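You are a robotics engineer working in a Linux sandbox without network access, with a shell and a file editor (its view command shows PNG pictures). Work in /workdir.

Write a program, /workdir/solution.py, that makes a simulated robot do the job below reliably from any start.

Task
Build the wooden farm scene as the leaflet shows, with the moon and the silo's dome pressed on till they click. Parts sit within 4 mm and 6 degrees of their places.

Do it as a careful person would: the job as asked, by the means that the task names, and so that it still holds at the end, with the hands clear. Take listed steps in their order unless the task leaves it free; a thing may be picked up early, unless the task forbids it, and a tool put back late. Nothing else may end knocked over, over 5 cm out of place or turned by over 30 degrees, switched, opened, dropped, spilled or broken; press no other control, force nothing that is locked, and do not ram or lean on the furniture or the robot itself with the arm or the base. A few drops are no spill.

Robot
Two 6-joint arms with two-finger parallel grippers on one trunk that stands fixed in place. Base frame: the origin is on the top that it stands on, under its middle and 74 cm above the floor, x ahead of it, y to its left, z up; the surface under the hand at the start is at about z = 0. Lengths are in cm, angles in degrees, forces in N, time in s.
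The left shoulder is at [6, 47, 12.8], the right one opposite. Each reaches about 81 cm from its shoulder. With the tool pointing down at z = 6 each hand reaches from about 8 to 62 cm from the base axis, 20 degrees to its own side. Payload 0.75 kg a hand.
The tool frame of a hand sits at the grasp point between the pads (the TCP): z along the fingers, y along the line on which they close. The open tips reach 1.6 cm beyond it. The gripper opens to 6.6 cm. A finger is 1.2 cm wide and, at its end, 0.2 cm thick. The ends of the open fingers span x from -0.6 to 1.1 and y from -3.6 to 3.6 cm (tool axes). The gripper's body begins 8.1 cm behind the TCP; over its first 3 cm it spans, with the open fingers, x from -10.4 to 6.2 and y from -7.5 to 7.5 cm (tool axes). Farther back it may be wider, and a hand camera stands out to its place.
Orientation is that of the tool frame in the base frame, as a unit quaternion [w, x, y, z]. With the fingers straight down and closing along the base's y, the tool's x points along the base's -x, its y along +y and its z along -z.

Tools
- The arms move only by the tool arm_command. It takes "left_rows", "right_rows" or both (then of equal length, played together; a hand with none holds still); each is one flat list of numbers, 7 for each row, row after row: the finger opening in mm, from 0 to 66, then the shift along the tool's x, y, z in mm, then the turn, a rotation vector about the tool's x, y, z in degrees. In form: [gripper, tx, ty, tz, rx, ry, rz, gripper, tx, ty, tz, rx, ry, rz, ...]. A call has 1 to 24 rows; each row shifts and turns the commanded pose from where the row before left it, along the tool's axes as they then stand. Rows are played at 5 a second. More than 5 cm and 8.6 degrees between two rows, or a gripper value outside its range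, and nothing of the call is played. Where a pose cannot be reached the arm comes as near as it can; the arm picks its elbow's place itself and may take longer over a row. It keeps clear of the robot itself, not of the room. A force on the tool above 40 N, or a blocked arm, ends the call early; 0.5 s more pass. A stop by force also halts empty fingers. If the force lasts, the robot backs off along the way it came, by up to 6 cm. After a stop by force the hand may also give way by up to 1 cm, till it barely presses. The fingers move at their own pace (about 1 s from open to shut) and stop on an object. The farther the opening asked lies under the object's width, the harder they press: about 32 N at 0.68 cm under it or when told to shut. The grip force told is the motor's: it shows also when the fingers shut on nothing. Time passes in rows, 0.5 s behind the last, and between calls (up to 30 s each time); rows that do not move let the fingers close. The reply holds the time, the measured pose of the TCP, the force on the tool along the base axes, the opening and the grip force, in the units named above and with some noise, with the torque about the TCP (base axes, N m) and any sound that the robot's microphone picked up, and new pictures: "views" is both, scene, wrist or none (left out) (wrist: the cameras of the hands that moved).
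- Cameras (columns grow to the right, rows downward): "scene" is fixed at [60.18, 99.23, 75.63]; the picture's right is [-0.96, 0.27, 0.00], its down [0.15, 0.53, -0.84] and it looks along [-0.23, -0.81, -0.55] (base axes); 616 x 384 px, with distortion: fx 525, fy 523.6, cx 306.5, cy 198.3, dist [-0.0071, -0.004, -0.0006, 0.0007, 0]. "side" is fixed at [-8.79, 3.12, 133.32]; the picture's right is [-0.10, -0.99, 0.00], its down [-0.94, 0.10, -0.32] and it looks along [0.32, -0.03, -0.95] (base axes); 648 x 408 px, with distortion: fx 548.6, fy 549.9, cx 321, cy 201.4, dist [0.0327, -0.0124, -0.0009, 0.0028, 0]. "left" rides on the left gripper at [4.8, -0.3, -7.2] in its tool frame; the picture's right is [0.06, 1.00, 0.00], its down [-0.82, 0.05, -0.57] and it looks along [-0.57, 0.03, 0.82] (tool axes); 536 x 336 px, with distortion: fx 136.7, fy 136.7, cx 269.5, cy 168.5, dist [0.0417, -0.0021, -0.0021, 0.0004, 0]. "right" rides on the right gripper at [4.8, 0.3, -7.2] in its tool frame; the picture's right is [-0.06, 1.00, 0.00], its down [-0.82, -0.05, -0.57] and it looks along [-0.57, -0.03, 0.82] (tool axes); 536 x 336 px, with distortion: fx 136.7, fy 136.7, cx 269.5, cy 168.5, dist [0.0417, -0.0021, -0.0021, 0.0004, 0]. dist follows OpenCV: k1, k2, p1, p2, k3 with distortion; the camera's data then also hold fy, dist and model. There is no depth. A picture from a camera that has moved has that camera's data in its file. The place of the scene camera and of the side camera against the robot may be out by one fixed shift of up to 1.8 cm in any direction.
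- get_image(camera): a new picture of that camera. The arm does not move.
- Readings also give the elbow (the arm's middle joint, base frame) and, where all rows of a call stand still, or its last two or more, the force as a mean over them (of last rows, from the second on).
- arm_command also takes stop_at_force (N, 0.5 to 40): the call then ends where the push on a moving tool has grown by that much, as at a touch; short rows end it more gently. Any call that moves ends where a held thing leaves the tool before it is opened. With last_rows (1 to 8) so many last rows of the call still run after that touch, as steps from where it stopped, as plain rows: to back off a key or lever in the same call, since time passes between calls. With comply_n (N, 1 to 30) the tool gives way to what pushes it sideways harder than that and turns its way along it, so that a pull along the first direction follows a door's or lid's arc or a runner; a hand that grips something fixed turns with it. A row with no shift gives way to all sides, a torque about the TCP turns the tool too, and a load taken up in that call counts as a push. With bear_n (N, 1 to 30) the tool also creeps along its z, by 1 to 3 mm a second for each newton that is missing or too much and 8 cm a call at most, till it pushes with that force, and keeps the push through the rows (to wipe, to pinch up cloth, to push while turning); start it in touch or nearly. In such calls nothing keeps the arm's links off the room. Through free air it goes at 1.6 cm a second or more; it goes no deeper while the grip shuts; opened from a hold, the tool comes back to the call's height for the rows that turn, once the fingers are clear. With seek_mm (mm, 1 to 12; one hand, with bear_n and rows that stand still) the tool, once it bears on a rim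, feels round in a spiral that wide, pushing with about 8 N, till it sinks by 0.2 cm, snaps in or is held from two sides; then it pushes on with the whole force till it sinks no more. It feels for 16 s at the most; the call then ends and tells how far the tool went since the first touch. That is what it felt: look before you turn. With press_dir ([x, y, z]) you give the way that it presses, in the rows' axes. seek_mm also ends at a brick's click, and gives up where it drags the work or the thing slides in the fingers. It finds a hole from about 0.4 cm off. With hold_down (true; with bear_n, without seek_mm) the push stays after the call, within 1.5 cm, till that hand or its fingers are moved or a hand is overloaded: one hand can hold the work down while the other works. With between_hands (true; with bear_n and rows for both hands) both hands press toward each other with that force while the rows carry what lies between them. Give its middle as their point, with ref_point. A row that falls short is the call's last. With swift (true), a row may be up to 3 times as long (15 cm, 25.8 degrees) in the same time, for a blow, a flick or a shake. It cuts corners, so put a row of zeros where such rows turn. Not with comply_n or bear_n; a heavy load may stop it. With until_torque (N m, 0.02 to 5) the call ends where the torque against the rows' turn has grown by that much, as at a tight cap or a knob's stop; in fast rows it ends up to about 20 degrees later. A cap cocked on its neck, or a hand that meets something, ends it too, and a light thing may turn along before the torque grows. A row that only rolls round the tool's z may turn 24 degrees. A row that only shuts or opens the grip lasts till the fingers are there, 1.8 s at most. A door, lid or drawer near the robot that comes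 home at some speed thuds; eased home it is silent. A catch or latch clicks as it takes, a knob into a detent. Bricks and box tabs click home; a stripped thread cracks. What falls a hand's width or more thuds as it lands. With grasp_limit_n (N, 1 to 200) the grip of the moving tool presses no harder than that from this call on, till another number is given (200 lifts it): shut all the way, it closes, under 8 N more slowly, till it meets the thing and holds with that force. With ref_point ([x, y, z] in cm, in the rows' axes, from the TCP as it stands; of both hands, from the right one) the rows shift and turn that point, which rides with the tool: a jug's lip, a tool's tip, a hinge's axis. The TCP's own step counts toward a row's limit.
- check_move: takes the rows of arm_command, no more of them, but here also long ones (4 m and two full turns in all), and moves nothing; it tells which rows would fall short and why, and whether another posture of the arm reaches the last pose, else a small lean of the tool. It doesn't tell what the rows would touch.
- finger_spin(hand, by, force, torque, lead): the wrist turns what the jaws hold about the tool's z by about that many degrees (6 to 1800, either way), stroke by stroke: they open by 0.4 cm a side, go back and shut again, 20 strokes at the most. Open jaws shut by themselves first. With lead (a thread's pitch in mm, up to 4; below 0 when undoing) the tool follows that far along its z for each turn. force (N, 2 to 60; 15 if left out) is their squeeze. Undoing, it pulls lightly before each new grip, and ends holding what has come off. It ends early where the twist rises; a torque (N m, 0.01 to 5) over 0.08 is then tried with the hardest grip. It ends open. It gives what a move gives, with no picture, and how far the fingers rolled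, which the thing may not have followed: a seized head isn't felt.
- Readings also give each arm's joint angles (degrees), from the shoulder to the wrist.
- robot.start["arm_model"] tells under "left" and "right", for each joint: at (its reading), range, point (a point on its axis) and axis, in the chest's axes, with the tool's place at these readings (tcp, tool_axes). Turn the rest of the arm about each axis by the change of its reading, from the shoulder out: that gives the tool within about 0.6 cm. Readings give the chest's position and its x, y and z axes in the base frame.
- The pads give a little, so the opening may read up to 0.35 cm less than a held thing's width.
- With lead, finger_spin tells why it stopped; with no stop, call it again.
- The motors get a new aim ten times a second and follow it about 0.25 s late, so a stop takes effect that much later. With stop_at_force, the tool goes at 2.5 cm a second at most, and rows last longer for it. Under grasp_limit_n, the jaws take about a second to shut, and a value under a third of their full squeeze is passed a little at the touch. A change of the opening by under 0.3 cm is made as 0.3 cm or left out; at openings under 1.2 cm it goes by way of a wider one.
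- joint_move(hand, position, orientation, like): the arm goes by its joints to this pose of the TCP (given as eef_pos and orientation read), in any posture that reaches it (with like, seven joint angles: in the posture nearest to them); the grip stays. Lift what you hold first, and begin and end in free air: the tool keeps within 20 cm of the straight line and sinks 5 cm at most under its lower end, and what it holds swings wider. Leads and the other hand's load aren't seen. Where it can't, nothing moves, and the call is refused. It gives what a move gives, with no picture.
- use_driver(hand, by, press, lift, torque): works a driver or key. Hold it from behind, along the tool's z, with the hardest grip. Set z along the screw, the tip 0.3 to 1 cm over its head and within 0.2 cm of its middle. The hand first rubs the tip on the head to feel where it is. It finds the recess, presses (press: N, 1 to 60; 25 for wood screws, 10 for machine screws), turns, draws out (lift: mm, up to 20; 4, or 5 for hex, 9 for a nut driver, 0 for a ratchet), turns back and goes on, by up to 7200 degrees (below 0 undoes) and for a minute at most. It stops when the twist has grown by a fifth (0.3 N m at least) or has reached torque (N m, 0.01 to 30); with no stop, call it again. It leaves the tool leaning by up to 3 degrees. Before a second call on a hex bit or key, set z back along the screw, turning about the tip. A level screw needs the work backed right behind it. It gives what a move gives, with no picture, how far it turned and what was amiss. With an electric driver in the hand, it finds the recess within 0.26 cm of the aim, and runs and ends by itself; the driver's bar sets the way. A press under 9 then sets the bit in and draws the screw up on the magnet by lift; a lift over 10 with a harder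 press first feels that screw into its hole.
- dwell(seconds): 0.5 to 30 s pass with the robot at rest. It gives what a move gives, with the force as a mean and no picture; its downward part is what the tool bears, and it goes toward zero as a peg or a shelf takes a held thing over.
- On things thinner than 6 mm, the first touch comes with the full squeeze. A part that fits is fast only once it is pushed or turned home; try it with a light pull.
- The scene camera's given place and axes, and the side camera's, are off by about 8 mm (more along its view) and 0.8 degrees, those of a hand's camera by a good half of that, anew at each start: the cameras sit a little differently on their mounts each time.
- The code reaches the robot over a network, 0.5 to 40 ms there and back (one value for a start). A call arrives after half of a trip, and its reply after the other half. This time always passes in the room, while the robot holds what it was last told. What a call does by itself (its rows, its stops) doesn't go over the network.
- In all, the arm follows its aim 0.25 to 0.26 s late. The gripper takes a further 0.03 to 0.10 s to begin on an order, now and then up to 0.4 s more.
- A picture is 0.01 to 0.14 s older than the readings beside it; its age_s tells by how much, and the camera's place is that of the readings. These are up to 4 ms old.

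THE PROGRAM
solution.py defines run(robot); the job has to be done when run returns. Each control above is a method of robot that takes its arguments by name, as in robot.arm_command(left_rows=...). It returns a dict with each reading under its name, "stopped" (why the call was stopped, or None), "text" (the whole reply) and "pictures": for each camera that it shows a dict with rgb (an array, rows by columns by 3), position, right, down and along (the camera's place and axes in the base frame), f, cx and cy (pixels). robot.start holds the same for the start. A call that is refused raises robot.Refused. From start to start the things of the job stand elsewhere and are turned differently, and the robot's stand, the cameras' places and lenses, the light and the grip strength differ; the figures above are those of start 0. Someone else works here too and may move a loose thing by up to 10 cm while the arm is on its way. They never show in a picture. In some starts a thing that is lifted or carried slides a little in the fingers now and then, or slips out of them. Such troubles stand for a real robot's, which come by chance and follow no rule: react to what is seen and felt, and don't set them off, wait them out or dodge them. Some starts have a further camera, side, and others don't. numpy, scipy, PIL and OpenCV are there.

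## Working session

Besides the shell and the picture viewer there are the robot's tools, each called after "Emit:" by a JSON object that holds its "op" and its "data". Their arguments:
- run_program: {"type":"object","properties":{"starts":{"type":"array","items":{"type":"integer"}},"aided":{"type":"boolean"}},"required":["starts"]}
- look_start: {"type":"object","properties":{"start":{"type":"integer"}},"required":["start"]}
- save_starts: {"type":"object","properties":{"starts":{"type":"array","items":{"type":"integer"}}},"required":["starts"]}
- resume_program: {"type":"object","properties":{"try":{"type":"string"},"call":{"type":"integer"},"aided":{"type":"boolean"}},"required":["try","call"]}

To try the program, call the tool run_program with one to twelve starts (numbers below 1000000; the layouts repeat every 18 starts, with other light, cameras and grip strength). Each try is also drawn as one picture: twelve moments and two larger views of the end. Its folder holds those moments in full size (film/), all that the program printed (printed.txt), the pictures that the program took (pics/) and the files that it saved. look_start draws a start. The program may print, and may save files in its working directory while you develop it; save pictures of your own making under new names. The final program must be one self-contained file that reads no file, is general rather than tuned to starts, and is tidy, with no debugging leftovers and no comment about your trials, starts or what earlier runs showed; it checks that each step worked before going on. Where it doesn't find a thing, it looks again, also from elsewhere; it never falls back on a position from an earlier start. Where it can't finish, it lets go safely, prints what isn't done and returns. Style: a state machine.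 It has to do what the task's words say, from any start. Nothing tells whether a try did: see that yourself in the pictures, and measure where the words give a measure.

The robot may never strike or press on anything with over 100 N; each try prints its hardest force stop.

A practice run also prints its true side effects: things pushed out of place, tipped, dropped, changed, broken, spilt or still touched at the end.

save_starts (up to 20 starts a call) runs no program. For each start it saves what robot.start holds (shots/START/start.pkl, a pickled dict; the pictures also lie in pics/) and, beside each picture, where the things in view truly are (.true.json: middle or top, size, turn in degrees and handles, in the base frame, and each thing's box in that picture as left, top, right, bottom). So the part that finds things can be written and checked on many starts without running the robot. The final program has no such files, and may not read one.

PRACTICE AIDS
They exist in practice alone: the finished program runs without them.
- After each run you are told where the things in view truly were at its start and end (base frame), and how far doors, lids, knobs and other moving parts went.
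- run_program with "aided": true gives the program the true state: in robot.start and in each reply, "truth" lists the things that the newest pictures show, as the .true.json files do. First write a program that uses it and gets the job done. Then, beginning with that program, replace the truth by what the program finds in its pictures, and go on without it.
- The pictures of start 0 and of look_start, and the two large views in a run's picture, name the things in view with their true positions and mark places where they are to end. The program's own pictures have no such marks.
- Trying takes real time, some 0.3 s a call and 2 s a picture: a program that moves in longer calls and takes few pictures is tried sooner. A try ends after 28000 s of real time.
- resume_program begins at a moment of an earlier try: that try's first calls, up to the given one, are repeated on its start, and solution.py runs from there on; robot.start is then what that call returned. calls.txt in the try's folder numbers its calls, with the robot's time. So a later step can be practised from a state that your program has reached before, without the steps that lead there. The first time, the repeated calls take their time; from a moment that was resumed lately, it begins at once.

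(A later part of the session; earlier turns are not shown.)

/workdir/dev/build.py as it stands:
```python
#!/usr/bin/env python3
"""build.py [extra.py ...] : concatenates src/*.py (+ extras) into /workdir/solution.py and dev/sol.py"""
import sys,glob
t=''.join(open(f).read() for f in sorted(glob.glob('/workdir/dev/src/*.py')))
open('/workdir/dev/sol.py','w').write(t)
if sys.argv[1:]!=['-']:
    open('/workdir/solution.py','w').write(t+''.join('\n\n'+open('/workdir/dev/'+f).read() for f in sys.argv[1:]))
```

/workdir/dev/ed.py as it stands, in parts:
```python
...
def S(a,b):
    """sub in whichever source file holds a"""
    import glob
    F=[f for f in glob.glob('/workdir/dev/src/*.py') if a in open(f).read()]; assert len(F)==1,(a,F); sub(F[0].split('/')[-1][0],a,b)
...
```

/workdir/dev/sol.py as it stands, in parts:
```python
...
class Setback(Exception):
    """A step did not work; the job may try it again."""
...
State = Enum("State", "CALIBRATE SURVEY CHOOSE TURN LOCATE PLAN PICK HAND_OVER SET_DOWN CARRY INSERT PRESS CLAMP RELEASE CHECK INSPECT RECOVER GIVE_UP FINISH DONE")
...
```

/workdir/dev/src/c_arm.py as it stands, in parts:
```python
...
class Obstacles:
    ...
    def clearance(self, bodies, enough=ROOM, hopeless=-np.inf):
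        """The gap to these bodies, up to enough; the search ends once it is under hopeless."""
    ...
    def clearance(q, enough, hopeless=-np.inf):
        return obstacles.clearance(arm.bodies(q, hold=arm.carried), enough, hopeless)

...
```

```bash
cd /workdir/dev; cat src/b_kit.py; cat ed.py; cat H.py; cat r0.py r1.py; cat b
```

```text
class Body:
    play = 0.1, 0.1, 0.1, 0.5, 0.5, 3

    def __init__(self, shape, place=None):
        self.shape, self.pose = shape, place

    @property
    def centre(self):
        return apply(self.pose, self.shape.centre)


# ---------------------------------------------------------------- the kit
# In a part's own axes x runs to the right, y to the back and z up from its lowest point.

MAT, DECK, BOARD, TAB, HOLE = 0.6, 3.2, 0.6, 1.2, 1.2
SLOTS = {"sky": (0, 7.8, 12), "wide hill": (0, 5.3, 9.6), "green hill": (-5.5, 3.2, 6), "ploughed hill": (5.5, 3.2, 4.8),
         "cow": (0, -7.2, 2.2), "left fence": (-7.5, -7.6, 3.6), "right fence": (7.5, -7.6, 3.6)}
RACK = {"sky": (0, 7.5), "wide hill": (0, 0), "green hill": (-6.5, -6.5), "ploughed hill": (6.5, -6.5),
        "cow": (0, -19.5), "left fence": (-6, -13), "right fence": (5, -13)}
HOLES = {"tall fir": (10, 0.6), "left fir": (-10, -4.6), "right fir": (10, -4.6), "autumn tree": (1.2, -3.6)}
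PEGS = {"barn": (-6.2, -0.8), "house": (5.2, -1.4), "silo": (-1.2, 0.5)}
CLICKING = "moon", "dome"
# Spots on the doors and windows, spots on the wall beside them, and how the tones of the two differ.
FRONTS = {"house": ([(x, -1.6, z) for x in (-1.15, 1.15) for z in (1.25, 2.85)] + [(0, -1.6, 1)],
                    [(x, -1.6, 2.05) for x in (-1.15, 1.15)] + [(x, -1.6, 3.65) for x in (-1.15, 0, 1.15)] + [(0, -1.6, 2.85)],
                    (-1.0, 0.15, 0)),
          "barn": ([(x, -1.8, 1.42 + slope * x) for x in np.linspace(-1, 1, 7) for slope in (-1.06, 1.06)],
                   [(x, -1.8, z) for x in (-1.9, 1.9) for z in (0.7, 1.5, 2.3, 3.1)], (0.15, -0.4, 0))}
# The fingers can hold the plinth between its back edge and the slot of either small hill.
PLINTH_GRIPS, PLINTH_SPAN = [shift(x, 6.36, -0.8) for x in (-4.5, 5.2)], 5.67
MOON_PEG = shift(3.5, -BOARD / 2, 12.25) @ turn(EX, 90)


def front(depth):
    return shift(y=-depth / 2) @ turn(EX, 90)


def plinth_shape():
    """The plinth, with its origin in the middle of its top."""
    shape, top = Shape().box(24, 18.4, MAT - DECK, 0, "wood", top="grass"), np.eye(4)
    for x, y, length in SLOTS.values():
        shape.paint(rectangle(x, y, length + 0.06, BOARD + 0.06), top, "hole", "grass")
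    for x, y in HOLES.values():
        shape.paint(circle(x, y, 0.43, 12), top, "hole", "grass")
    shape.paint(rectangle(*PEGS["barn"], 5, 3.6), top, "red", "grass").box(1, 1, 0, 1.1, "wood", PEGS["barn"])
    shape.paint(rectangle(*PEGS["house"], 4.2, 3.2), top, "white", "grass").box(1, 1, 0, 1.1, "wood", PEGS["house"])
    shape.paint(circle(*PEGS["silo"], 1.3), top, "grey", "grass")
    shape.lathe([(0.4, 0), (0.4, 0.95), (0.3, 1.1)], "wood", shift(*PEGS["silo"]), 12)
    return shape.paint([(-6.62, -2.65), (-5.99, -4.88), (-3.55, -6.83), (-3.31, -9.2), (-2.08, -9.2), (-2.4, -6.22),
                        (-4.94, -4.19), (-5.37, -2.65)], top, "sand", "grass").done()


def rack_shape():
    """The holders on the mat, with the origin on the table under the wide hill's."""
    shape = Shape()
    for name, at in RACK.items():
        shape.box(SLOTS[name][2] + 1.3, 2, MAT, MAT + TAB, "wood", at)
    for at in ((47, 6), (53, 6), (59, 6), (63.5, -0.5)):
        shape.box(2.4, 2.4, MAT, MAT + TAB, "wood", at)
    return shape.done()


def table_things():
    """The mat, and the room to leave for the leaflet, the walls and the kit's bag, in the rack's axes."""
    mat = Shape().box(80, 34, 0, MAT, "mat", (27, -6.6))
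    leaflet = Shape().loft([[(x, 13, 0), (x, 30, 0), (x, 28.6, 27)] for x in (1, 53)], "white")
    leaflet.box(10, 120, 0, 80, "white", (97, -20)).box(150, 10, 0, 80, "white", (25, 38))
    leaflet.box(30, 70, 0, 7, "white", (-50, 0)).box(30, 24, 0, 30, "white", (-60, 22))
    bag = Shape().loft([[(*p, z) for p in circle(81, y, r, 10)] for y, r, z in ((-1.5, 11, 0), (-1, 9.5, 4), (1, 5.5, 13))], "grey")
    return mat.done(5), leaflet.done(20), bag.done(20)


def fixtures():
    """The table, the mast and the room that the robot keeps free round the arms' feet, in the base frame."""
    shapes = [Shape().box(110, 170, -5, 0, "table", (35, 0)), Shape().lathe([(6, 0), (6, 70)], "black", sides=8)]
    half = [(11.1, -5.5), (11.1, 5.5), (6, 10.6), (-6, 10.6)]
    for side in (-47, 47):
        shapes.append(Shape().loft([[(k * x, k * y, z) for k in (1, -1) for x, y in half] for z in (0, 9.4)], "black", shift(6, side)))
    return [(shape.done(50), np.eye(4)) for shape in shapes]


def board_shape(name, colour, width, top, pieces=1):
    shape = Shape().slab(rectangle(0, TAB / 2, SLOTS[name][2], TAB), BOARD, colour)
    cuts = np.linspace(-width / 2, width / 2, pieces + 1)
    for left, right in zip(cuts, cuts[1:]):
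        crest = [(x, top(x)) for x in np.linspace(right, left, 12 // pieces + 2)]
        shape.slab([(left, TAB), (right, TAB)] + crest, BOARD, colour)
    return shape


def fence_shape():
    shape = Shape().slab(rectangle(0, TAB / 2, 3.6, TAB), BOARD, "white")
    for x in np.linspace(-2.4, 2.4, 5):
        shape.slab([(x - 0.6, TAB), (x + 0.6, TAB), (x + 0.6, 3.3), (x, 4), (x - 0.6, 3.3)], BOARD, "white")
    return shape


def cow_shape():
    shape = Shape().slab([(-1.36, TAB), (1.77, TAB), (1.77, 3.65), (1.59, 4.13), (-0.93, 4.13), (-1.48, 3.17)], BOARD, "black")
    shape.slab([(-1.48, 3.17), (-0.93, 4.13), (-1.42, 4.7), (-2.25, 4.33), (-2.5, 3.72)], BOARD, "black")
    for spot in ((-0.62, 2.98, 0.43), (0.68, 3.25, 0.54)):
        shape.paint(circle(*spot, 12), front(BOARD), "white", "black")
    shape.paint(rectangle(0.1, 1.3, 1.9, 2.2), front(BOARD + 0.05), "moss", "black")
    return shape.slab(rectangle(0, TAB / 2, 2.2, TAB), BOARD, "black")


def socket(shape, colour, square):
    """Adds the hole under a part."""
    return shape.paint(rectangle(0, 0, 1.06, 1.06) if square else circle(0, 0, 0.42, 12), turn(EX, 180), "black", colour)


def building_shape(width, depth, height, colour):
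    return socket(Shape().box(width, depth, 0, height, colour).box(1, 1, height, height + 0.8, "wood"), colour, True)


def tree_shape(crown, colour):
    return Shape().lathe([(0.33, 0), (0.4, 0.1), (0.4, crown[0][1])], "bark", sides=12).lathe(crown, colour, sides=16)


def fir_shape(height, colour):
    upper = zip((1.14, 1.07, 0.95, 0.83, 0.6, 0.35, 0.06), np.linspace(3.3, height, 7))
    return tree_shape([(0.6, 2), (0.8, 2.3), (1.08, 2.7), *upper], colour)


def ball(radius, middle, lowest):
    return [(radius * np.cos(a), middle + radius * np.sin(a)) for a in np.arange(lowest, 90, 14) * DEG]


class Part(Body):
    """A piece of the kit.

    seat is its place on the piece that carries it, which it reaches along its own -z over depth.
    It is the same after 1/turns of a full turn, and looks much the same after each of its flips.
    pinches are (point, axis, width) for the fingers.
    """

    def __init__(self, name, shape, carrier, seat, depth, turns, pinches):
        super().__init__(shape.done())
        self.name, self.carrier, self.seat, self.depth, self.pinches = name, carrier, seat, depth, pinches
        self.kind = name.replace("left ", "").replace("right ", "")
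        self.turns = np.array([turn(EZ, 360 * k / turns) for k in range(turns)])
        self.round = turns > 4
        number = np.argmax([np.prod(solid.high - solid.low) for solid in shape.solids])
        self.bulk = shape.solids[number]
        self.colour = next(colour for _, _, colour, owner in shape.faces if owner == number)
        flips = 4 if name == "barn" else 2 if name in (*PEGS, "moon") else 1
        self.flips = [shift(*self.bulk.centre) @ turn(EX, 360 * k / flips) @ shift(*-self.bulk.centre) for k in range(flips)]
        self.seated = self.clicked = False
        if name in SLOTS or name in HOLES:
            self.play = 0.15, 0.15, 0.1, 3, 3 if name in HOLES else 0.3, 1

    @property
    def goal(self):
        under = self.carrier
        return (under.goal if isinstance(under, Part) and not under.seated else under.pose) @ self.seat

    @property
    def misfit(self):
        """By how many cm and degrees the part is off its place."""
        off = inv(self.goal) @ self.pose
        turned = tilt_of(off) if self.round else min(norm(rotvec(off @ T)) for T in self.turns) / DEG
        return norm(apply(off, self.shape.centre) - self.shape.centre), turned

    @property
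    def perched(self):
        """Whether this is the dome, sitting on its peg and ready to be pressed."""
        x, y, z = apply(inv(self.goal) @ self.pose, self.shape.centre) - self.shape.centre
        return self.name == "dome" and np.hypot(x, y) < 0.35 and z < 0.6

    @property
    def sits_right(self):
        away, askew = self.misfit
        if self.name in CLICKING:
            return self.clicked and away < 0.8
        return away < 0.4 and (inv(self.goal) @ self.pose)[2, 3] < 0.3 and askew < 5.5


def kit(plinth):
    """The parts in the order of the leaflet."""
    parts = {}

    def add(name, shape, seat, depth, turns, pinches, on=None):
        parts[name] = Part(name, shape, parts[on] if on else plinth, seat, depth, turns, pinches)

    def flat(name, shape, spots, turns=1):
        add(name, shape, shift(*SLOTS[name][:2], -TAB), TAB, turns, [((x, 0, z), EY, BOARD) for x, z in spots])

    def across(width, depth, *heights):
        return [((0, 0, z), axis, size) for z in heights for axis, size in ((EX, width), (EY, depth))]

    def tree(name, shape, height, width):
        add(name, shape, shift(*HOLES[name], -HOLE), HOLE, 24, [((0, 0, height), EY, width)])

    sky = board_shape("sky", "navy", 21, lambda x: 15.5 - 2.2 * (x / 10.5) ** 2)
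    flat("sky", sky.lathe([(0.4, 0), (0.4, 0.7)], "wood", MOON_PEG, 12), [(0, 13.8), (-2, 13.7), (-4, 13.5), (8.5, 12.5)])
    add("moon", socket(Shape().lathe([(1.7, 0), (1.7, 1.1), (1.64, 1.22)], "cream"), "cream", False), MOON_PEG, 0.7, 24,
        [((0, 0, z), EY, 3.4) for z in (0.65, 0.85)], "sky")
    flat("wide hill", board_shape("wide hill", "lime", 21, lambda x: 8.5 - 0.9 * np.sin(x / 4), 4),
         [(-9.3, 7.9), (-8.7, 7.6), (-9.1, 6.8), (9.2, 6.8), (-1, 7.4)])
    flat("ploughed hill", board_shape("ploughed hill", "soil", 10, lambda x: 5.5 - 2.8 * ((x - 5) / 10) ** 2),
         [(4.2, 4.7), (3.9, 4.4), (4, 3.7), (0.5, 3.7), (-2, 2.8)])
    flat("green hill", board_shape("green hill", "pine", 10, lambda x: 6.1 - 3.2 * ((x + 5) / 10) ** 2),
         [(-4.2, 5.3), (-3.9, 5), (-4, 4.2), (-0.5, 4.2), (2.5, 2.9)])
    add("house", building_shape(4.2, 3.2, 4, "white"), shift(*PEGS["house"]), 1.1, 1, across(4.2, 3.2, 2.6))
    add("silo", socket(Shape().lathe([(1.3, 0), (1.3, 6)], "grey").lathe([(0.4, 6), (0.4, 6.7)], "wood", sides=12), "grey", False),
        shift(*PEGS["silo"]), 1.1, 24, [((0, 0, 4.6), EY, 2.6)])
    add("barn", building_shape(5, 3.6, 3.6, "red"), shift(*PEGS["barn"]), 1.1, 1, across(5, 3.6, 2.3))
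    add("house roof", Shape().slab([(-2.4, 0), (2.4, 0), (2.4, 0.9), (0, 2.9), (-2.4, 0.9)], 3.6, "slate"),
        shift(z=4), 0.8, 2, [((0, 0, 1.3), EY, 3.6)], "house")
    add("dome", Shape().lathe([(1.45, 0)] + ball(1.45, 0.85, 0), "teal"), shift(z=6), 0.7, 24,
        [((0, 0, 0.7), EY, 2.9)], "silo")
    gambrel = [(-2.8, 0), (2.8, 0), (2.8, 0.9), (1.75, 2.25), (0, 2.9), (-1.75, 2.25), (-2.8, 0.9)]
    add("barn roof", Shape().slab(gambrel, 4, "maroon"), shift(z=3.6), 0.8, 2, [((0, 0, 1.4), EY, 4)], "barn")
    tree("tall fir", fir_shape(8.8, "pine"), 3.4, 2.25)
    tree("left fir", fir_shape(6.8, "fir"), 3.3, 2.25)
    tree("right fir", fir_shape(6.8, "fir"), 3.3, 2.25)
    tree("autumn tree", tree_shape(ball(1.4, 4, -70), "orange"), 4, 2.8)
    flat("cow", cow_shape(), [(0.1, 2.9)])
    flat("left fence", fence_shape(), [(0, 2.6)], 2)
    flat("right fence", fence_shape(), [(0, 2.6)], 2)
    return parts
def sub(f,a,b):
    f='/workdir/dev/'+(f if f.endswith('.py') else [g for g in __import__('glob').glob('src/*.py',root_dir='/workdir/dev') if g[4]==f][0])
    t=open(f).read(); assert t.count(a)==1,(f,a,t.count(a)); open(f,'w').write(t.replace(a,b))
def redef(f,name,new):
    """replaces def/class `name` (first match, any indent) by new text"""
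    import re
    f='/workdir/dev/'+(f if f.endswith('.py') else [g for g in __import__('glob').glob('src/*.py',root_dir='/workdir/dev') if g[4]==f][0])
    L=open(f).read().split('\n'); I=[i for i,l in enumerate(L) if re.match(r'\s*(def|class) %s\b'%name,l)]; assert len(I)==1,(name,I); i=I[0]
    ind=len(L[i])-len(L[i].lstrip()); j=i+1
    while j<len(L) and (not L[j].strip() or len(L[j])-len(L[j].lstrip())>ind): j+=1
    if new:
        while not L[j-1].strip(): j-=1
    open(f,'w').write('\n'.join(L[:i]+(new.strip('\n').split('\n') if new else [])+L[j:]))
def S(a,b):
    """sub in whichever source file holds a"""
    import glob
    F=[f for f in glob.glob('/workdir/dev/src/*.py') if a in open(f).read()]; assert len(F)==1,(a,F); sub(F[0].split('/')[-1][0],a,b)
def D(name,new):
    import glob,re
    F=[f for f in glob.glob('/workdir/dev/src/*.py') if re.search(r'(?m)^\s*(def|class) %s\b'%name,open(f).read())]; assert len(F)==1,(name,F); redef(F[0].split('/')[-1][0],name,new)
# dev harness
import pickle, time, sys, traceback, base64
np.set_printoptions(suppress=True, linewidth=220, precision=2)
DEGS=np.array([1,1,1,DEG,DEG,DEG]); OUT=None; JOB=None; PICS=[]; FITS=[]; MOVES=[]; CALLS=[0]; TRUTH=[]
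def note(*a):
    print(*[f'{x:.2f}' if isinstance(x,(float,np.floating)) else x for x in a],file=OUT or sys.stdout,flush=True)
class Spy:
    def __init__(s,r): s.r=r; s.start=r.start; s.Refused=r.Refused; s.last=None
    def __getattr__(s,n):
        def f(**k):
            CALLS[0]+=1; r=getattr(s.r,n)(**k); s.last=r
            odd=[l for l in r['text'].split('\n') if l.strip() and not l.startswith(('time_s','left_','right_','chest','picture','left joints','right joints'))] if n!='get_image' else []
            if odd: MOVES.append(('text',CALLS[0],odd))
            if r.get('stopped'): note('STOPPED',CALLS[0],r['stopped'])
            return r
        return f
def snapshot(j):
    s=j.scene; nm=lambda p:p and p.name
    return dict(calls=CALLS[0],state=j.state.name,part=nm(j.part),held=nm(s.held),bodies={k:getattr(s,k).pose for k in('plinth','rack','mat','leaflet','bag')},
      parts={n:{k:v for k,v in vars(p).items() if k in('pose','seated','clicked','faced')} for n,p in s.parts.items()},
      arms={a.hand:{k:(nm(v) if k=='load' else v and vars(v) if k=='grasp' else v) for k,v in vars(a).items()} for a in j.arms})
def restore(j,d):
    j.calibrated=True; s=j.scene; P=s.parts; CALLS[0]=d['calls']; j.state=State[d['state']]; j.part=P.get(d['part']); s.held=P.get(d['held']); s.unseen=s.unseen[:1] if d['state']=='SURVEY' else []
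    for k,v in d['bodies'].items(): getattr(s,k).pose=v
    for n,v in d['parts'].items(): vars(P[n]).update(v)
    for a in j.arms: vars(a).update(d['arms'][a.hand]); a.load=P.get(a.load); a.grasp=Grasp(a.grasp['tool'],a.grasp['pinch']) if isinstance(a.grasp,dict) else None
_fit=fit
def fit(views,guesses,*a,**k):
    r=_fit(views,guesses,*a,**k)
    if sys._getframe(1).f_code.co_name not in('search','attempt','best_fit'): keep(guesses)
    return r
_best_fit=best_fit
def best_fit(*a,**k):
    g=_best_fit(*a,**k); keep([g]); return g
def keep(guesses):
        FITS.append(dict(calls=CALLS[0],by=sys._getframe(2).f_code.co_name,part=JOB and JOB.part and JOB.part.name,poses=[g.pose for g in guesses],
          edges=[[(getattr(e.view,'no',-1),np.float32(e.at+e.across*(e.miss-e.left)[:,None]),(e.weight>.3)&(abs(e.left)<.8)) for e in g.edges] for g in guesses]))
def make(robot,resume=None,cls=None):
    global JOB,OUT
    OUT=open('notes.txt','w'); spy=Spy(robot)
    if resume:
        d=pickle.loads(base64.b64decode(resume)); spy.start=d['start']; spy.joint_move=lambda **k:None
    j=JOB=(cls or Job)(spy); rig=j.rig; spy.__dict__.pop('joint_move',None)
    if resume: restore(j,d)
    view,follow=rig.view,rig.follow
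    def v(arm,picture=None,**k):
        if picture is None:
            r=spy.get_image(camera=arm.hand); picture=r['pictures'][arm.hand]; TRUTH.append((CALLS[0],r.get('truth')))
        w=view(arm,picture,**k); w.no=len(PICS)
        PICS.append(dict(calls=CALLS[0],hand=arm.hand,pic={**picture,'rgb':cv2.imencode('.png',picture['rgb'])[1]},snap=snapshot(j))); return w
    def f(arm,path,blind=False,*a,**k):
        try: follow(arm,path,blind,*a,**k)
        finally:
            p=arm.load; MOVES.append(('move',CALLS[0],j.state.name,arm.hand,blind,arm.lag,arm.q-arm.meant,arm.force,arm.width,gap(inv(p.goal)@p.pose,np.eye(4))/DEGS if p is not None and hasattr(p,'seat') else None,arm.aim,arm.motors,arm.drag,arm.q,p is not None))
    grip=rig.grip
    def g(arm,opening,**k):
        if j.state is State.CLAMP and opening==0 and not arm.load and globals().get('PROBE'):
            arm.opening=0
            for lim in (9,12,15,18,21,24,200):
                rig.play(arm,[],rest=6,grasp_limit_n=lim)
                if rig.heard: note('NB moon force',lim,arm.squeeze); break
            rig.play(arm,[],rest=2,grasp_limit_n=200)
        grip(arm,opening,**k)
    rig.view,rig.follow,rig.grip=v,f,g
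    return j
def drive(j,until=lambda j:False,then=None):
    snaps=[]; st={k:v for k,v in j.rig.robot.start.items() if k not in('truth','arm_model','text')}; st['pictures']={h:{k:v for k,v in st['pictures'][h].items() if k!='rgb'} for h in HANDS}
    try:
        while True:
            snaps.append({**snapshot(j),'start':st})
            if j.state is State.DONE or until(j): break
            if j.state is State.GIVE_UP and j.part and not any(a.load for a in j.arms) and j.part.name!='sky':
                note('SKIP',j.part.name)
                for p in j.parts.values():
                    if p is j.part or p.carrier is j.part: p.seated=True; p.pose=shift(z=-50) if p.pose is None else p.pose; p.carrier=Body(None,p.carrier.pose if p.carrier.pose is not None else np.eye(4))
                j.state=State.CHOOSE
            note(f'== {j.state.name} {j.part and j.part.name} call {CALLS[0]} cpu {time.process_time():.0f}'); j.step()
        if then: then(j)
    except Exception: note(traceback.format_exc()[-900:])
    finally: pickle.dump(dict(pics=PICS,fits=FITS,moves=MOVES,snaps=snaps,truth=TRUTH),open('log.pkl','wb'))
def run(robot):
    drive(make(robot,globals().get('RESUME')))
PROBE=1
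def run(robot):
    drive(make(robot,globals().get('RESUME')),lambda j:j.state is State.LOCATE and j.part.name=='sky')
#!/usr/bin/env python3
import sys,glob,re
for d in sorted(glob.glob('/workdir/runs/%s*'%(sys.argv[1] if sys.argv[1:] else sorted(glob.glob('/workdir/runs/*'))[-1].split('/')[-1][:3]))):
    o=[];h=0
    try: T=open(d+'/notes.txt').read().split('\n')
    except OSError: continue
    for l in T:
        w=l.replace('[',' ').replace(']',' ').split()
        if not w: continue
        if w[0]=='==': part=' '.join(w[2:-4]); sh=''.join(x[0] for x in part.split())+part[-1]*('f' in part) if ' ' in part else part[:3]; call=w[-3]
        if w[0]=='found' and float(w[2 if w[2][0] in '0-' else 3])<.6: o.append('?'+' '.join(w[1:]))
        if w[0]=='plan': pl=w[1][0]+w[2][0]*(w[1]!=w[2]); o+=[sh+':aside']*(w[3]=='True')
        if w[0]=='hop': h+=1
        if w[0]=='CHECK': o.append(f'{sh}:{pl}{h}'+(f'({w[1]} {w[-2]} {w[-1]})' if float(w[1])<.45 or float(w[-2])>.2 or float(w[-1])>3 else '')); h=0
        if w[0] in('SETBACK','SKIP','STOPPED','NB'): o.append(f'<{call} '+' '.join(w[w[0]=='SETBACK':])[:70]+'>')
        if re.match(r'\w*(Error|Exception)',l): o.append('!!'+l[:150])
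    print(d.split('/')[-1],*o,'calls',call)
```

```bash
cd /workdir/dev; cat src/c_arm.py src/e_rig.py
```

```text
# ---------------------------------------------------------------- the arms

UPPER, BEND, FORE, HAND = 30.585, 11.227, 30.0, 19.975
LOWEST, HIGHEST = np.array([-60, -70, 21, -165, 14, -165]), np.array([150, 64, 160, 165, 110, 165])
WIDEST, TIP = 6.6, 1.6


def finger_shape(side):
    sections = ((-7.5, 0, 3.7, 2.85), (-4.8, 0.15, 5.5, 2.85), (0, 0.25, 2.1, 0.85), (TIP, 0.3, 1.1, 0.3))
    rings = [[(*p, z) for p in rectangle(x, side * thick / 2, wide, thick)] for z, x, wide, thick in sections]
    return Shape().loft(rings[:3], "black").loft(rings[2:], "black").done(1)


FINGERS = {side: finger_shape(side) for side in (1, -1)}
PALM = (Shape().box(3.4, 14.9, -9.7, -7.45, "black").box(6, 8, -13, -7.45, "black")
        .box(4.4, 4.6, -12.5, -8.2, "black", (-8.2, 0)).box(4, 4, -13.5, -10.5, "black", (-5, 0))
        .box(3.2, 1.8, -9.3, -7.2, "black", (4.6, 0)).box(6.6, 7, -22.5, -13, "black").done(1))
FOREARM = Shape().box(6.5, 8, -3, FORE + 2, "black").done(2)
UPPER_ARM = Shape().box(9, 10, 9, UPPER + 3, "black", (-2, 0)).done(2)


class Arm:
    """One arm. Its joints q are the true ones: what the motors read, plus offsets found with its camera.

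    aim is what the motors are told, drag is the part of it that friction takes up,
    and meant is where that aim would put the joints if the hand touched nothing.
    """

    def __init__(self, hand, reading):
        self.hand = hand
        side = 1 if hand == "right" else -1
        self.shoulder = np.array([6, -47 * side, reading["chest position"][2]])
        self.signs = np.array([side, 1, 1, side, 1, side])
        self.offsets, self.mount = np.zeros(6), None
        self.load = self.grasp = self.hold = None
        self.read(reading)
        self.aim, self.meant, self.drag, self.opening = self.q, self.q, np.zeros(6), WIDEST

    def read(self, reading):
        self.told = quat_pose(reading[self.hand + "_orientation"], reading[self.hand + "_eef_pos"])
        self.motors = self.solve(self.told, within=False)
        self.width = reading[self.hand + "_gripper_width"]
        self.squeeze = reading[self.hand + "_grip_force"]
        self.force = np.array(reading[self.hand + "_ft_force"])
        if self.load:
            self.load.pose = self.tool @ self.hold

    @property
    def q(self):
        return self.motors + self.offsets

    @property
    def tool(self):
        return self.frames(self.q)[-1]

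    @property
    def lag(self):
        """How far the tool is kept from where it is meant to be."""
        return self.frames(self.meant)[-1][:3, 3] - self.tool[:3, 3]

    @property
    def friction(self):
        """The degrees by which each motor's aim has to lead before the joint moves."""
        reach = norm((apply(self.tool, -HAND * EZ) - self.shoulder)[:2])
        return np.array([0.08, 0.015 * reach, 0.38, 0.13, 0.18, 0.13])

    def take_aim(self, aim):
        self.aim, self.drag = aim, np.clip(self.drag + aim - self.aim, -self.friction, self.friction)

    def frames(self, q):
        """The poses of the upper arm, the forearm and the tool."""
        a = q * self.signs
        waist = shift(*self.shoulder) @ turn(EZ, a[0])
        upper = waist @ turn(EY, a[1] + BEND)
        fore = upper @ shift(z=UPPER) @ turn(EY, a[2] - BEND)
        return upper, fore, fore @ shift(z=FORE) @ turn(EZ, a[3]) @ turn(EY, a[4]) @ turn(EZ, a[5]) @ shift(z=HAND)

    def solve(self, T, within=True):
        """The joints for one tool pose or many; nan where they would leave their range."""
        x, y, z = np.moveaxis(T[..., :3, 3] - HAND * T[..., :3, 2] - self.shoulder, -1, 0)
        elbow = np.arccos(np.clip((x * x + y * y + z * z - UPPER ** 2 - FORE ** 2) / (2 * UPPER * FORE), -1, 1))
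        waist = np.arctan2(y, x)
        lean = np.arctan2(np.hypot(x, y), z) - np.arctan2(FORE * np.sin(elbow), UPPER + FORE * np.cos(elbow))
        cw, sw, cp, sp = (f(a)[..., None] for a in (waist, lean + elbow) for f in (np.cos, np.sin))
        outward, v = cw * T[..., 0, :3] + sw * T[..., 1, :3], cw * T[..., 1, :3] - sw * T[..., 0, :3]
        u, w = cp * outward - sp * T[..., 2, :3], sp * outward + cp * T[..., 2, :3]
        q = np.stack([waist, lean - BEND * DEG, elbow + BEND * DEG, np.arctan2(v[..., 2], u[..., 2]),
                      np.arccos(np.clip(w[..., 2], -1, 1)), np.arctan2(w[..., 1], -w[..., 0])], -1) / DEG * self.signs
        return np.where(((q > LOWEST) & (q < HIGHEST)).all(-1)[..., None], q, np.nan) if within else q

    def reaches(self, T):
        """Whether the tool can take these poses if the joints may go a little past the range that plans keep to."""
        q = self.solve(T, within=False)
        return (q > LOWEST - 6).all() and (q < HIGHEST + 6).all()

    def nimble(self, point):
        """The joint changes that shift this point of the hand by a cm along each axis, sparing the joints that stick."""
        own = inv(self.tool) @ shift(*point)
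        rates = np.array([gap(self.frames(self.q + d)[-1] @ own, shift(*point)) for d in 0.1 * np.eye(6)]).T / 0.1
        terms = np.vstack([rates[:3] / 0.02, rates[3:] / [[DEG], [DEG], [0.4 * DEG]], np.diag([0.5, 25, 6, 0.5, 0.5, 0.5])])
        return np.linalg.pinv(terms)[:, :3] / 0.02

    def bodies(self, q=None, width=None, hold=None):
        """The arm's links, and what it carries if a hold is given, as (shape, pose)."""
        upper, fore, tool = self.frames(self.q if q is None else q)
        half = (self.width if width is None else width) / 2
        links = [(FINGERS[side], tool @ shift(y=side * half)) for side in FINGERS]
        links += [(PALM, tool), (FOREARM, fore), (UPPER_ARM, upper)]
        return links + [(hold[0], tool @ hold[1])] if hold else links

    @property
    def holding(self):
        return abs(self.width - self.grasp.width + 0.1) < 0.35

    @property
    def carried(self):
        return (self.load.shape, self.hold) if self.load else None


def strain(q):
    """How awkward joint angles are: zero well inside their range, inf outside it."""
    room = np.minimum((q - LOWEST) / [10, 10, 40, 40, 20, 25], (HIGHEST - q) / [10, 10, 20, 40, 20, 25])
    return np.nan_to_num((np.clip(1 - room, 0, 1) ** 2).sum(-1), nan=np.inf)


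# ---------------------------------------------------------------- keeping clear

REACH_PER_DEGREE = np.array([60, 55, 45, 22, 24, 11]) * DEG
ROOM = 2.5


class Obstacles:
    def __init__(self, bodies):
        self.bodies = list(bodies)
        self.items = [(solid, T, inv(T)) for shape, T in bodies for solid in shape.solids]
        corners = [apply(T, solid.corners) for solid, T, _ in self.items]
        self.low, self.high = np.array([c.min(0) for c in corners]), np.array([c.max(0) for c in corners])

    def plus(self, bodies):
        return Obstacles(self.bodies + bodies) if bodies else self

    def clearance(self, bodies, enough=ROOM, hopeless=-np.inf):
        """The gap to these bodies, up to enough; the search ends once it is under hopeless."""
        for shape, T in bodies:
            back = inv(T)
            for solid in shape.solids:
                skin = apply(T, solid.skin)
                apart = norm(np.maximum(np.maximum(self.low - skin.max(0), skin.min(0) - self.high), 0))
                for k in np.argsort(apart):
                    if apart[k] > max(enough, 0):
                        break
                    other, place, into = self.items[k]
                    enough = min(enough, other.nearest(apply(into, skin), enough),
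                                 solid.nearest(apply(back @ place, other.skin), enough))
                    if enough < hopeless:
                        return enough
        return enough


def route(arm, goal, obstacles, margin):
    """Joint waypoints from where the arm is to goal that keep this margin, or None."""
    def clearance(q, enough, hopeless=-np.inf):
        return obstacles.clearance(arm.bodies(q, hold=arm.carried), enough, hopeless)

    def marks(q):
        return apply(arm.frames(q)[-1], [(0, 0, 6), (-10, 0, -10), (0, 7, -8), (0, -7, -8), (0, 0, -HAND)])

    def spare(q):
        here = marks(q)
        needed = min(margin, *(room - 0.15 + 0.15 * norm(here - there).max() for room, there in ends))
        return clearance(q, needed + 4, needed) - needed

    def open_between(a, b):
        travel = 3 * max(norm(marks(a + (b - a) * (k + 1) / 3) - marks(a + (b - a) * k / 3)).max() for k in range(3)) + 1e-6
        gone = 0.5
        while gone < travel:
            left = spare(a + (b - a) * gone / travel)
            if left < 0:
                return False
            gone += left + 1
        return True

    ends = [(clearance(q, ROOM), marks(q)) for q in (arm.q, goal)]
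    if open_between(arm.q, goal):
        return [goal]
    chance = np.random.default_rng(0)
    nodes = [arm.solve(shift(z=up) @ arm.frames(q)[-1] @ shift(z=-back))
             for q in (arm.q, goal) for up, back in ((4, 0), (10, 0), (18, 0), (0, 5), (0, 10), (6, 6), (12, 8))]
    for share in np.linspace(0, 1, 60):
        raised = np.array([0, -30, 15, 0, 0, 0]) * chance.random()
        nodes.append(arm.q + share * (goal - arm.q) + raised + chance.normal(size=6) * [8, 4, 8, 12, 12, 15])
    nodes = np.array([arm.q, goal] + [q for q in nodes if np.isfinite(strain(q)) and (q > LOWEST).all() and (q < HIGHEST).all() and spare(q) > 0])
    cost = norm((nodes[:, None] - nodes) * REACH_PER_DEGREE) + 3
    tested = set()
    for _ in range(250):
        length, before = dijkstra(cost, indices=1, return_predecessors=True)
        if np.isinf(length[0]):
            break
        chain = [0]
        while chain[-1] != 1:
            chain.append(before[chain[-1]])
        for a, b in zip(chain, chain[1:]):
            if (a, b) not in tested and not open_between(*(nodes[[b, a]] if b == 1 else nodes[[a, b]])):
                cost[a, b] = cost[b, a] = 0
                break
            tested.add((a, b))
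        else:
            return list(nodes[chain[1:]])
    return None


# ---------------------------------------------------------------- moving and looking

class Setback(Exception):
    """A step did not work; the job may try it again."""


def camera_pose(picture):
    u, _, v = np.linalg.svd(np.array([picture["right"], picture["down"], picture["along"]]).T)
    return pose(u @ v, picture["position"])


def heading(azimuth, slant):
    """A direction that leans by slant from straight down toward azimuth."""
    return turn(EZ, azimuth)[:3, :3] @ turn(EY, -slant)[:3, :3] @ -EZ


SIGHT = turn(EY, -10)
GAZES = np.array([turn(EZ, azimuth) @ turn(EY, 180 - slant) @ turn(EZ, roll) for slant in (0, 15, 30, 42, 54, 66, 78, 90)
                  for azimuth in range(0, 360, 15 if slant > 20 else 45 if slant else 360) for roll in range(0, 360, 20)])


class Rig:
    """The two arms, their cameras and the ways to move them. surroundings() lists what stands about."""

    def __init__(self, robot, surroundings):
        self.robot, self.surroundings = robot, surroundings
        self.arms = {hand: Arm(hand, robot.start) for hand in HANDS}
        self.heard = False
        for hand, arm in self.arms.items():
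            arm.mount = arm.given_mount = inv(arm.told) @ camera_pose(robot.start["pictures"][hand])
            arm.tint = np.zeros(3)
            robot.joint_move(hand=hand, position=robot.start[hand + "_eef_pos"], orientation=robot.start[hand + "_orientation"])

    def other(self, arm):
        return self.arms[OTHER[arm.hand]]

    def obstacles(self, arm):
        other = self.other(arm)
        return Obstacles(self.surroundings() + other.bodies(hold=other.carried))

    def command(self, arm, rows, **options):
        """Plays rows; tells whether all of them were played as given."""
        reply = self.robot.arm_command(**{arm.hand + "_rows": [float(v) for row in rows for v in row]}, **options)
        self.heard |= "snap" in reply["text"]
        for each in self.arms.values():
            each.read(reply)
        whole = not (reply["stopped"] or "out of reach" in reply["text"] or "bear_n" in options)
        if not whole:
            arm.take_aim(arm.motors)
            arm.meant = arm.q
        return whole

    def play(self, arm, aims, pace=3.5, rest=1, **options):
        """Leads the motors through these aims, with at most pace cm to a row."""
        rows, passed = [], []
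        for start, end in zip([arm.aim] + aims, aims):
            count, excess = 0, 1.1
            while excess > 1:
                count = int(count * excess) + 1
                joints = np.linspace(start, end, count + 1)
                poses = [arm.frames(q)[-1] for q in joints]
                steps = np.array([gap(inv(a) @ b, np.eye(4)) for a, b in zip(poses, poses[1:])])
                excess = max(norm(steps[:, :3]).max(), norm(steps[:, 3:]).max() / (2.3 * DEG), np.abs(end - start).max() / count / 3) / pace
            rows += [[10 * arm.opening, *(10 * step[:3]), *(step[3:] / DEG)] for step in steps]
            passed += list(joints[1:])
        rows += [[10 * arm.opening, 0, 0, 0, 0, 0, 0]] * rest
        passed += [passed[-1] if passed else arm.aim] * rest
        for k in range(0, len(rows), 24):
            for aim in passed[k:k + 24]:
                arm.take_aim(aim)
            if not self.command(arm, rows[k:k + 24], **options):
                return False
        return True

    def follow(self, arm, path, blind=False, pace=3.5, rest=0):
        """Leads the joints along path, allowing for sag and friction; if blind, the lag that they have is not made up for."""
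        start = arm.meant if blind else arm.q
        sag, drag, aims = arm.aim - arm.drag - start, arm.drag, []
        for a, b in zip([start, *path], path):
            drag, before = np.where(np.abs(b - a) > 0.04 + 0.15 * arm.friction, arm.friction * np.sign(b - a), drag), drag
            aims += [q + sag + drag for q in ((a, b) if np.abs(drag - before).max() > 0.3 else (b,))]
        arm.meant = path[-1]
        if not self.play(arm, aims, pace, rest):
            raise Setback(f"the {arm.hand} arm was stopped on its way")

    def steer(self, arm, tool, blind=False, pace=1.0, rest=0):
        """Moves the tool straight to this pose."""
        start = arm.frames(arm.meant if blind else arm.q)[-1]
        way = gap(tool, start)
        count = int(max(norm(way[:3]), 15 * norm(way[3:])) / pace) + 1
        poses = np.array([nudge(start, way * (k + 1) / count) for k in range(count)])
        if not arm.reaches(poses):
            raise Setback(f"the {arm.hand} arm cannot reach there")
        self.follow(arm, arm.solve(poses, within=False), blind, pace + 1, rest)

    def grip(self, arm, opening, **options):
        """Moves the fingers, and waits till they are still."""
        opening = float(np.clip(opening, 0, WIDEST))
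        if opening != arm.opening:
            arm.opening = opening
            for _ in range(4):
                before = arm.width
                self.play(arm, [], rest=2, **options)
                if abs(arm.width - before) < 0.03:
                    break

    def travel(self, arm, goal):
        """Takes the arm through free air to these joints; tells whether there was a way."""
        if np.isnan(goal).any():
            return False
        obstacles = self.obstacles(arm)
        path = route(arm, goal, obstacles, ROOM) or route(arm, goal, obstacles, 0.6 * ROOM)
        if path is None:
            return False
        last = ([arm.q] + path)[-2] - goal
        self.follow(arm, path[:-1] + [goal + last * min(0.5, 5 / (norm(last * REACH_PER_DEGREE) + 1e-6))], rest=1)
        self.follow(arm, [goal], pace=1.5, rest=2)
        return True

    def park(self, arm):
        if np.abs(arm.q - PARKED).max() > 6 and not self.travel(arm, PARKED):
            raise Setback(f"the {arm.hand} arm has no way out")
        if not arm.load:
            self.grip(arm, WIDEST)

    def view(self, arm, picture=None):
        picture = picture or self.robot.get_image(camera=arm.hand)["pictures"][arm.hand]
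        screens = arm.bodies()[:2] + self.other(arm).bodies()
        return View(picture, arm.tool @ arm.mount, screens, arm.tint)

    def face(self, arm, target, way, distance, roll=None, shown=None, also=(), room=3.0):
        """Brings the camera to where it sees target from about this way and distance; tells whether it could.

        shown(eye) may give the share of the subject that is in sight; also are further bodies to keep clear of.
        """
        ranges = np.repeat([1, 1.25, 1.6], len(GAZES))
        tools = np.tile(GAZES @ inv(SIGHT), (3, 1, 1))
        sights = np.tile(GAZES[:, :3, 2], (3, 1))
        eyes = target - sights * distance * ranges[:, None]
        tools[:, :3, 3] = eyes - tools[:, :3, :3] @ arm.mount[:3, 3]
        joints = arm.solve(tools)
        cost = strain(joints) + 2 * np.log(ranges) + 3 * norm(sights - unit(way)) ** 2 + norm(joints - arm.q) / 400
        if roll is not None:
            cost += ((joints[:, 5] - roll) / 60) ** 2
        other = self.other(arm)
        obstacles = Obstacles(self.surroundings() + other.bodies(hold=other.carried) + list(also))
        options, seen = [], {}
        for k in np.argsort(cost):
            if not np.isfinite(cost[k]) or (len(options) >= 4 and cost[k] > sorted(options)[3][0]):
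                break
            key = tuple(eyes[k].round())
            if key not in seen:
                seen[key] = shown(eyes[k]) if shown else 1
            if seen[key] > 0.2 and obstacles.clearance(arm.bodies(joints[k], WIDEST), room, room) >= room:
                options.append((cost[k] + 4 * (1 - seen[key]), k))
        arrived = any(self.travel(arm, joints[k]) for _, k in sorted(options)[:4])
        if arrived:
            self.grip(arm, WIDEST)
        return arrived


PARKED = np.array([15.0, -38, 118, 0, 85, 0])


def calibrate(arms, sightings, plinth):
    """Finds the joint offsets, the camera mounts and the plinth's pose that fit all sightings (arm, read joints, edges).

    Returns the plinth's pose and each sighting's typical miss in pixels.
    """
    spread = np.array(([3] * 6 + [0.4] * 3 + [0.5 * DEG] * 3) * 2 + [10, 10, 0.1, 0.1 * DEG, 0.1 * DEG, 20 * DEG])
    plinth = level(plinth, DECK)

    def misses(x):
        x = x * spread
        for arm, own in zip(arms, x[:24].reshape(2, 12)):
            arm.offsets, arm.mount = own[:6], nudge(arm.given_mount, own[6:])
        place = nudge(plinth, x[24:])
        return [((e.view.project(apply(place, e.own), arm.frames(read + arm.offsets)[-1] @ arm.mount) - e.at) * e.across).sum(1) - e.miss
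                for arm, read, e in sightings]

    weights = 0.5 * np.concatenate([np.sqrt(e.weight * (np.abs(e.left) < 0.8)) for _, _, e in sightings])
    x = least_squares(lambda x: np.concatenate([np.concatenate(misses(x)) * weights, x]), np.zeros(30), method="lm", ftol=1e-4).x
    return nudge(plinth, (x * spread)[24:]), np.array([np.median(np.abs(miss)) for miss in misses(x)])
```

```bash
cd /workdir/dev; cat src/f_plan.py; python3 - <<'E'
from ed import *
S('''            raise Setback("the plinth does not turn")
''','''            raise Setback("the plinth does not turn")
        return State.CHOOSE
''')
S("clearance(home, 0.1) < -0.2:","clearance(home, 0.1) < -0.35:")
E
python3 build.py H.py r1.py
```

```text
# ---------------------------------------------------------------- choosing grasps

STAND_OFF, LIFT = 5.0, 3.5 * EZ
Way = namedtuple("Way", "cost take put between aside", defaults=((), False))
Hold = namedtuple("Hold", "arm grasp")
MEETINGS = np.array([shift(x, y, z) @ turn(EZ, yaw) @ turn(EY, lean) for lean in (0, 30, -30, 60, -60, 90, -90)
                     for x, z in ((24, 22), (30, 28)) for y in (0, 8, -8) for yaw in range(0, 360, 20)])


class Grasp:
    """A way to hold a part; tool is the tool's pose in the part's axes."""

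    def __init__(self, tool, pinch, cost=0.0):
        self.tool, self.pinch, self.width, self.cost = tool, pinch, pinch[2], cost


def squared(hold, former):
    """The hold nearest to this one that the former can become by sliding and turning between the pads."""
    x, _, z, _, pitch, _ = gap(hold @ inv(former), np.eye(4))
    return shift(x, 0, z) @ turn(EY, pitch / DEG) @ former


def hand_bodies(tool, width):
    return [(FINGERS[side], tool @ shift(y=side * width / 2)) for side in FINGERS] + [(PALM, tool)]


def grasps(part, pinches=None):
    found, itself = [], Obstacles([(part.shape, np.eye(4))])
    for pinch, slant, ahead in itertools.product(pinches or part.pinches, range(-171, 181, 9), (0.3, 0.75, 1.2)):
        point, axis, _ = pinch
        for closing in (axis, -axis) if len(part.turns) == 1 else (axis,):
            inward = EY if axis[2] else -EZ
            tool = pose(np.array([np.cross(closing, inward), closing, inward]).T, point) @ turn(EY, slant) @ shift(-0.25, 0, -ahead)
            pad = apply(tool, [(0.25, 0, z) for z in np.arange(TIP, -0.8, -0.1)])
            bite = 0.1 * sum(solid.distance(pad - (point @ axis) * axis * (not axis[2])) < 0 for solid in part.shape.solids).sum()
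            lever = norm((point - part.shape.centre)[:2])
            if itself.clearance([(PALM, tool)], 0.5) >= 0.5:
                found.append(Grasp(tool, pinch, 1.6 / bite - 0.66 + 0.5 * min(2, (slant / 60) ** 2) + 0.06 * lever))
    return found


class Stance:
    """An arm at a part: the part's pose, how wide the fingers may open there, and how awkward it is."""

    def __init__(self, arm, grasp, place, obstacles, lift):
        self.arm, self.grasp, self.place, self.tool = arm, grasp, place, place @ grasp.tool
        self.cost, self.opening = np.inf, None
        backed = arm.solve(np.array([self.tool @ shift(z=-back) for back in (0, 1.5, 3, STAND_OFF)]))
        lifted = arm.solve(np.array([shift(*lift * share) @ self.tool for share in (0.5, 1)]))
        effort, room, elbow_room = strain(np.vstack([backed, lifted])).max(), 1.5, 3.0
        for spare in (0.5, 1.2, 2.2) if np.isfinite(effort) else ():
            opening = min(WIDEST, grasp.width + spare)
            for q, width in zip([*backed, *lifted], [opening] * 4 + [grasp.width] * 2 * (spare == 0.5)):
                links = arm.bodies(q, width)
                room = obstacles.clearance(links[:2], room, 0)
                if room > 0 and spare == 0.5:
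                    elbow_room = obstacles.clearance(links[2:], elbow_room, 0.3)
                if room <= 0 or elbow_room <= 0.3:
                    return
            cost = effort + 0.3 / (room + 0.1) + 0.6 / elbow_room + 0.5 / spare
            if cost < self.cost:
                self.cost, self.opening = cost, opening


class Station:
    """The poses, all equally good, in which a part may be taken or set down, and the best stance for each grasp."""

    def __init__(self, places, obstacles, lift):
        self.places, self.obstacles, self.lift = np.reshape(places, (-1, 4, 4)), obstacles, np.array(lift)
        self.known, self.special = {}, {}

    def efforts(self, arm, grasp):
        return strain(arm.solve(self.places @ grasp.tool)) + 0.61

    def stance(self, arm, grasp):
        if (arm, grasp) not in self.known:
            best, efforts = None, self.efforts(arm, grasp)
            for k in np.argsort(efforts)[:14]:
                if efforts[k] < (best.cost - 0.1 if best else np.inf):
                    stance = Stance(arm, grasp, self.places[k], self.special.get(arm, self.obstacles), self.lift)
                    if stance.cost < (best.cost if best else np.inf):
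                        best = stance
            self.known[arm, grasp] = best
        return self.known[arm, grasp]


def carries(arms, options, stations, most=1):
    """The best ways to serve all these stations with one arm and one grasp, as (cost, stances)."""
    hopes = [(grasp.cost + sum(s.efforts(arm, grasp).min(initial=np.inf) for s in stations), arm, grasp) for arm in arms for grasp in options]
    found = []
    for hope, arm, grasp in sorted(hopes, key=lambda h: h[0]):
        if hope >= (found[most - 1][0] - 0.05 * len(found) / most if len(found) >= most else np.inf):
            break
        stances = list(itertools.takewhile(bool, (station.stance(arm, grasp) for station in stations)))
        if len(stances) == len(stations):
            found = sorted(found + [(grasp.cost + sum(s.cost for s in stances), stances)], key=lambda f: f[0])
    return found[:most]


def towing(arms, path, obstacles):
    """The arm and the grasp on the plinth that get farthest along this path, and how far that is."""
    options = []
    for arm, tips, side, slant in itertools.product(arms, PLINTH_GRIPS, (0, 180), range(-30, 31, 10)):
        grasp = tips @ turn(EZ, side) @ turn(EY, 180 + slant) @ shift(-0.3, 0, -TIP)
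        efforts = []
        for place in path:
            joints = arm.solve(np.array([place @ grasp @ shift(z=-back) for back in (0, STAND_OFF)]))
            if strain(joints).max() > 1 or obstacles.clearance(arm.bodies(joints[0], WIDEST), 1) < 1:
                break
            efforts.append(strain(joints).max())
        options.append((len(efforts) - max(efforts, default=0) - abs(slant) / 10, arm, grasp, len(efforts)))
    return max(options, key=lambda option: option[0])[1:]


def relay(takes, puts, places, obstacles, in_air):
    """The best change from one of the grasps that take a part to one that puts it, at one of these poses.

    In the air one hand passes it to the other. Returns [(cost, the four stances)], or [].
    """
    def apart(a, b):
        still = Obstacles(hand_bodies(a.tool, a.width))
        return all(still.clearance(hand_bodies(b.tool @ shift(z=-back), b.width + 1.2), 0.3, 0.25) > 0.25 for back in (0, 2.5, STAND_OFF))

    def effort(stance):
        tools = places @ stance.grasp.tool
        both = sum(strain(stance.arm.solve(tools @ shift(z=-back))) for back in (0, STAND_OFF))
        return np.where(in_air | (tools[:, 2, 2] < -0.3), both / 2, np.inf)

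    @functools.cache
    def there(own, k, other):
        helper = other.arm.bodies(other.arm.solve(places[k] @ other.grasp.tool, within=False), other.grasp.width) if other else []
        return Stance(own.arm, own.grasp, places[k], obstacles.plus(helper), LIFT * (not in_air))

    places, best, tried = np.array(places).reshape(-1, 4, 4), [], 0
    efforts = {stance: effort(stance) for _, (stance,) in takes + puts}
    pairs = [(a + b + (efforts[take] + efforts[put]).min(initial=np.inf), a + b, take, put)
             for a, (take,) in takes for b, (put,) in puts if take.arm is not put.arm or not in_air]
    for hope, cost, take, put in sorted(pairs, key=lambda pair: pair[0]):
        if hope + 1.7 + tried / 100 >= (best[0][0] if best else np.inf) or tried > 3000:
            break
        if in_air and not (apart(take.grasp, put.grasp) and apart(put.grasp, take.grasp)):
            continue
        both = efforts[take] + efforts[put]
        for k in np.argsort(both, kind="stable")[:min(25, np.isfinite(both).sum())]:
            middle = there(take, k, in_air and put), there(put, k, in_air and take)
            total, tried = cost + middle[0].cost + middle[1].cost, tried + 1
            if total < (best[0][0] if best else np.inf):
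                best = [(total, [take, *middle, put])]
            if total < hope + 1.9:
                break
    return best
```

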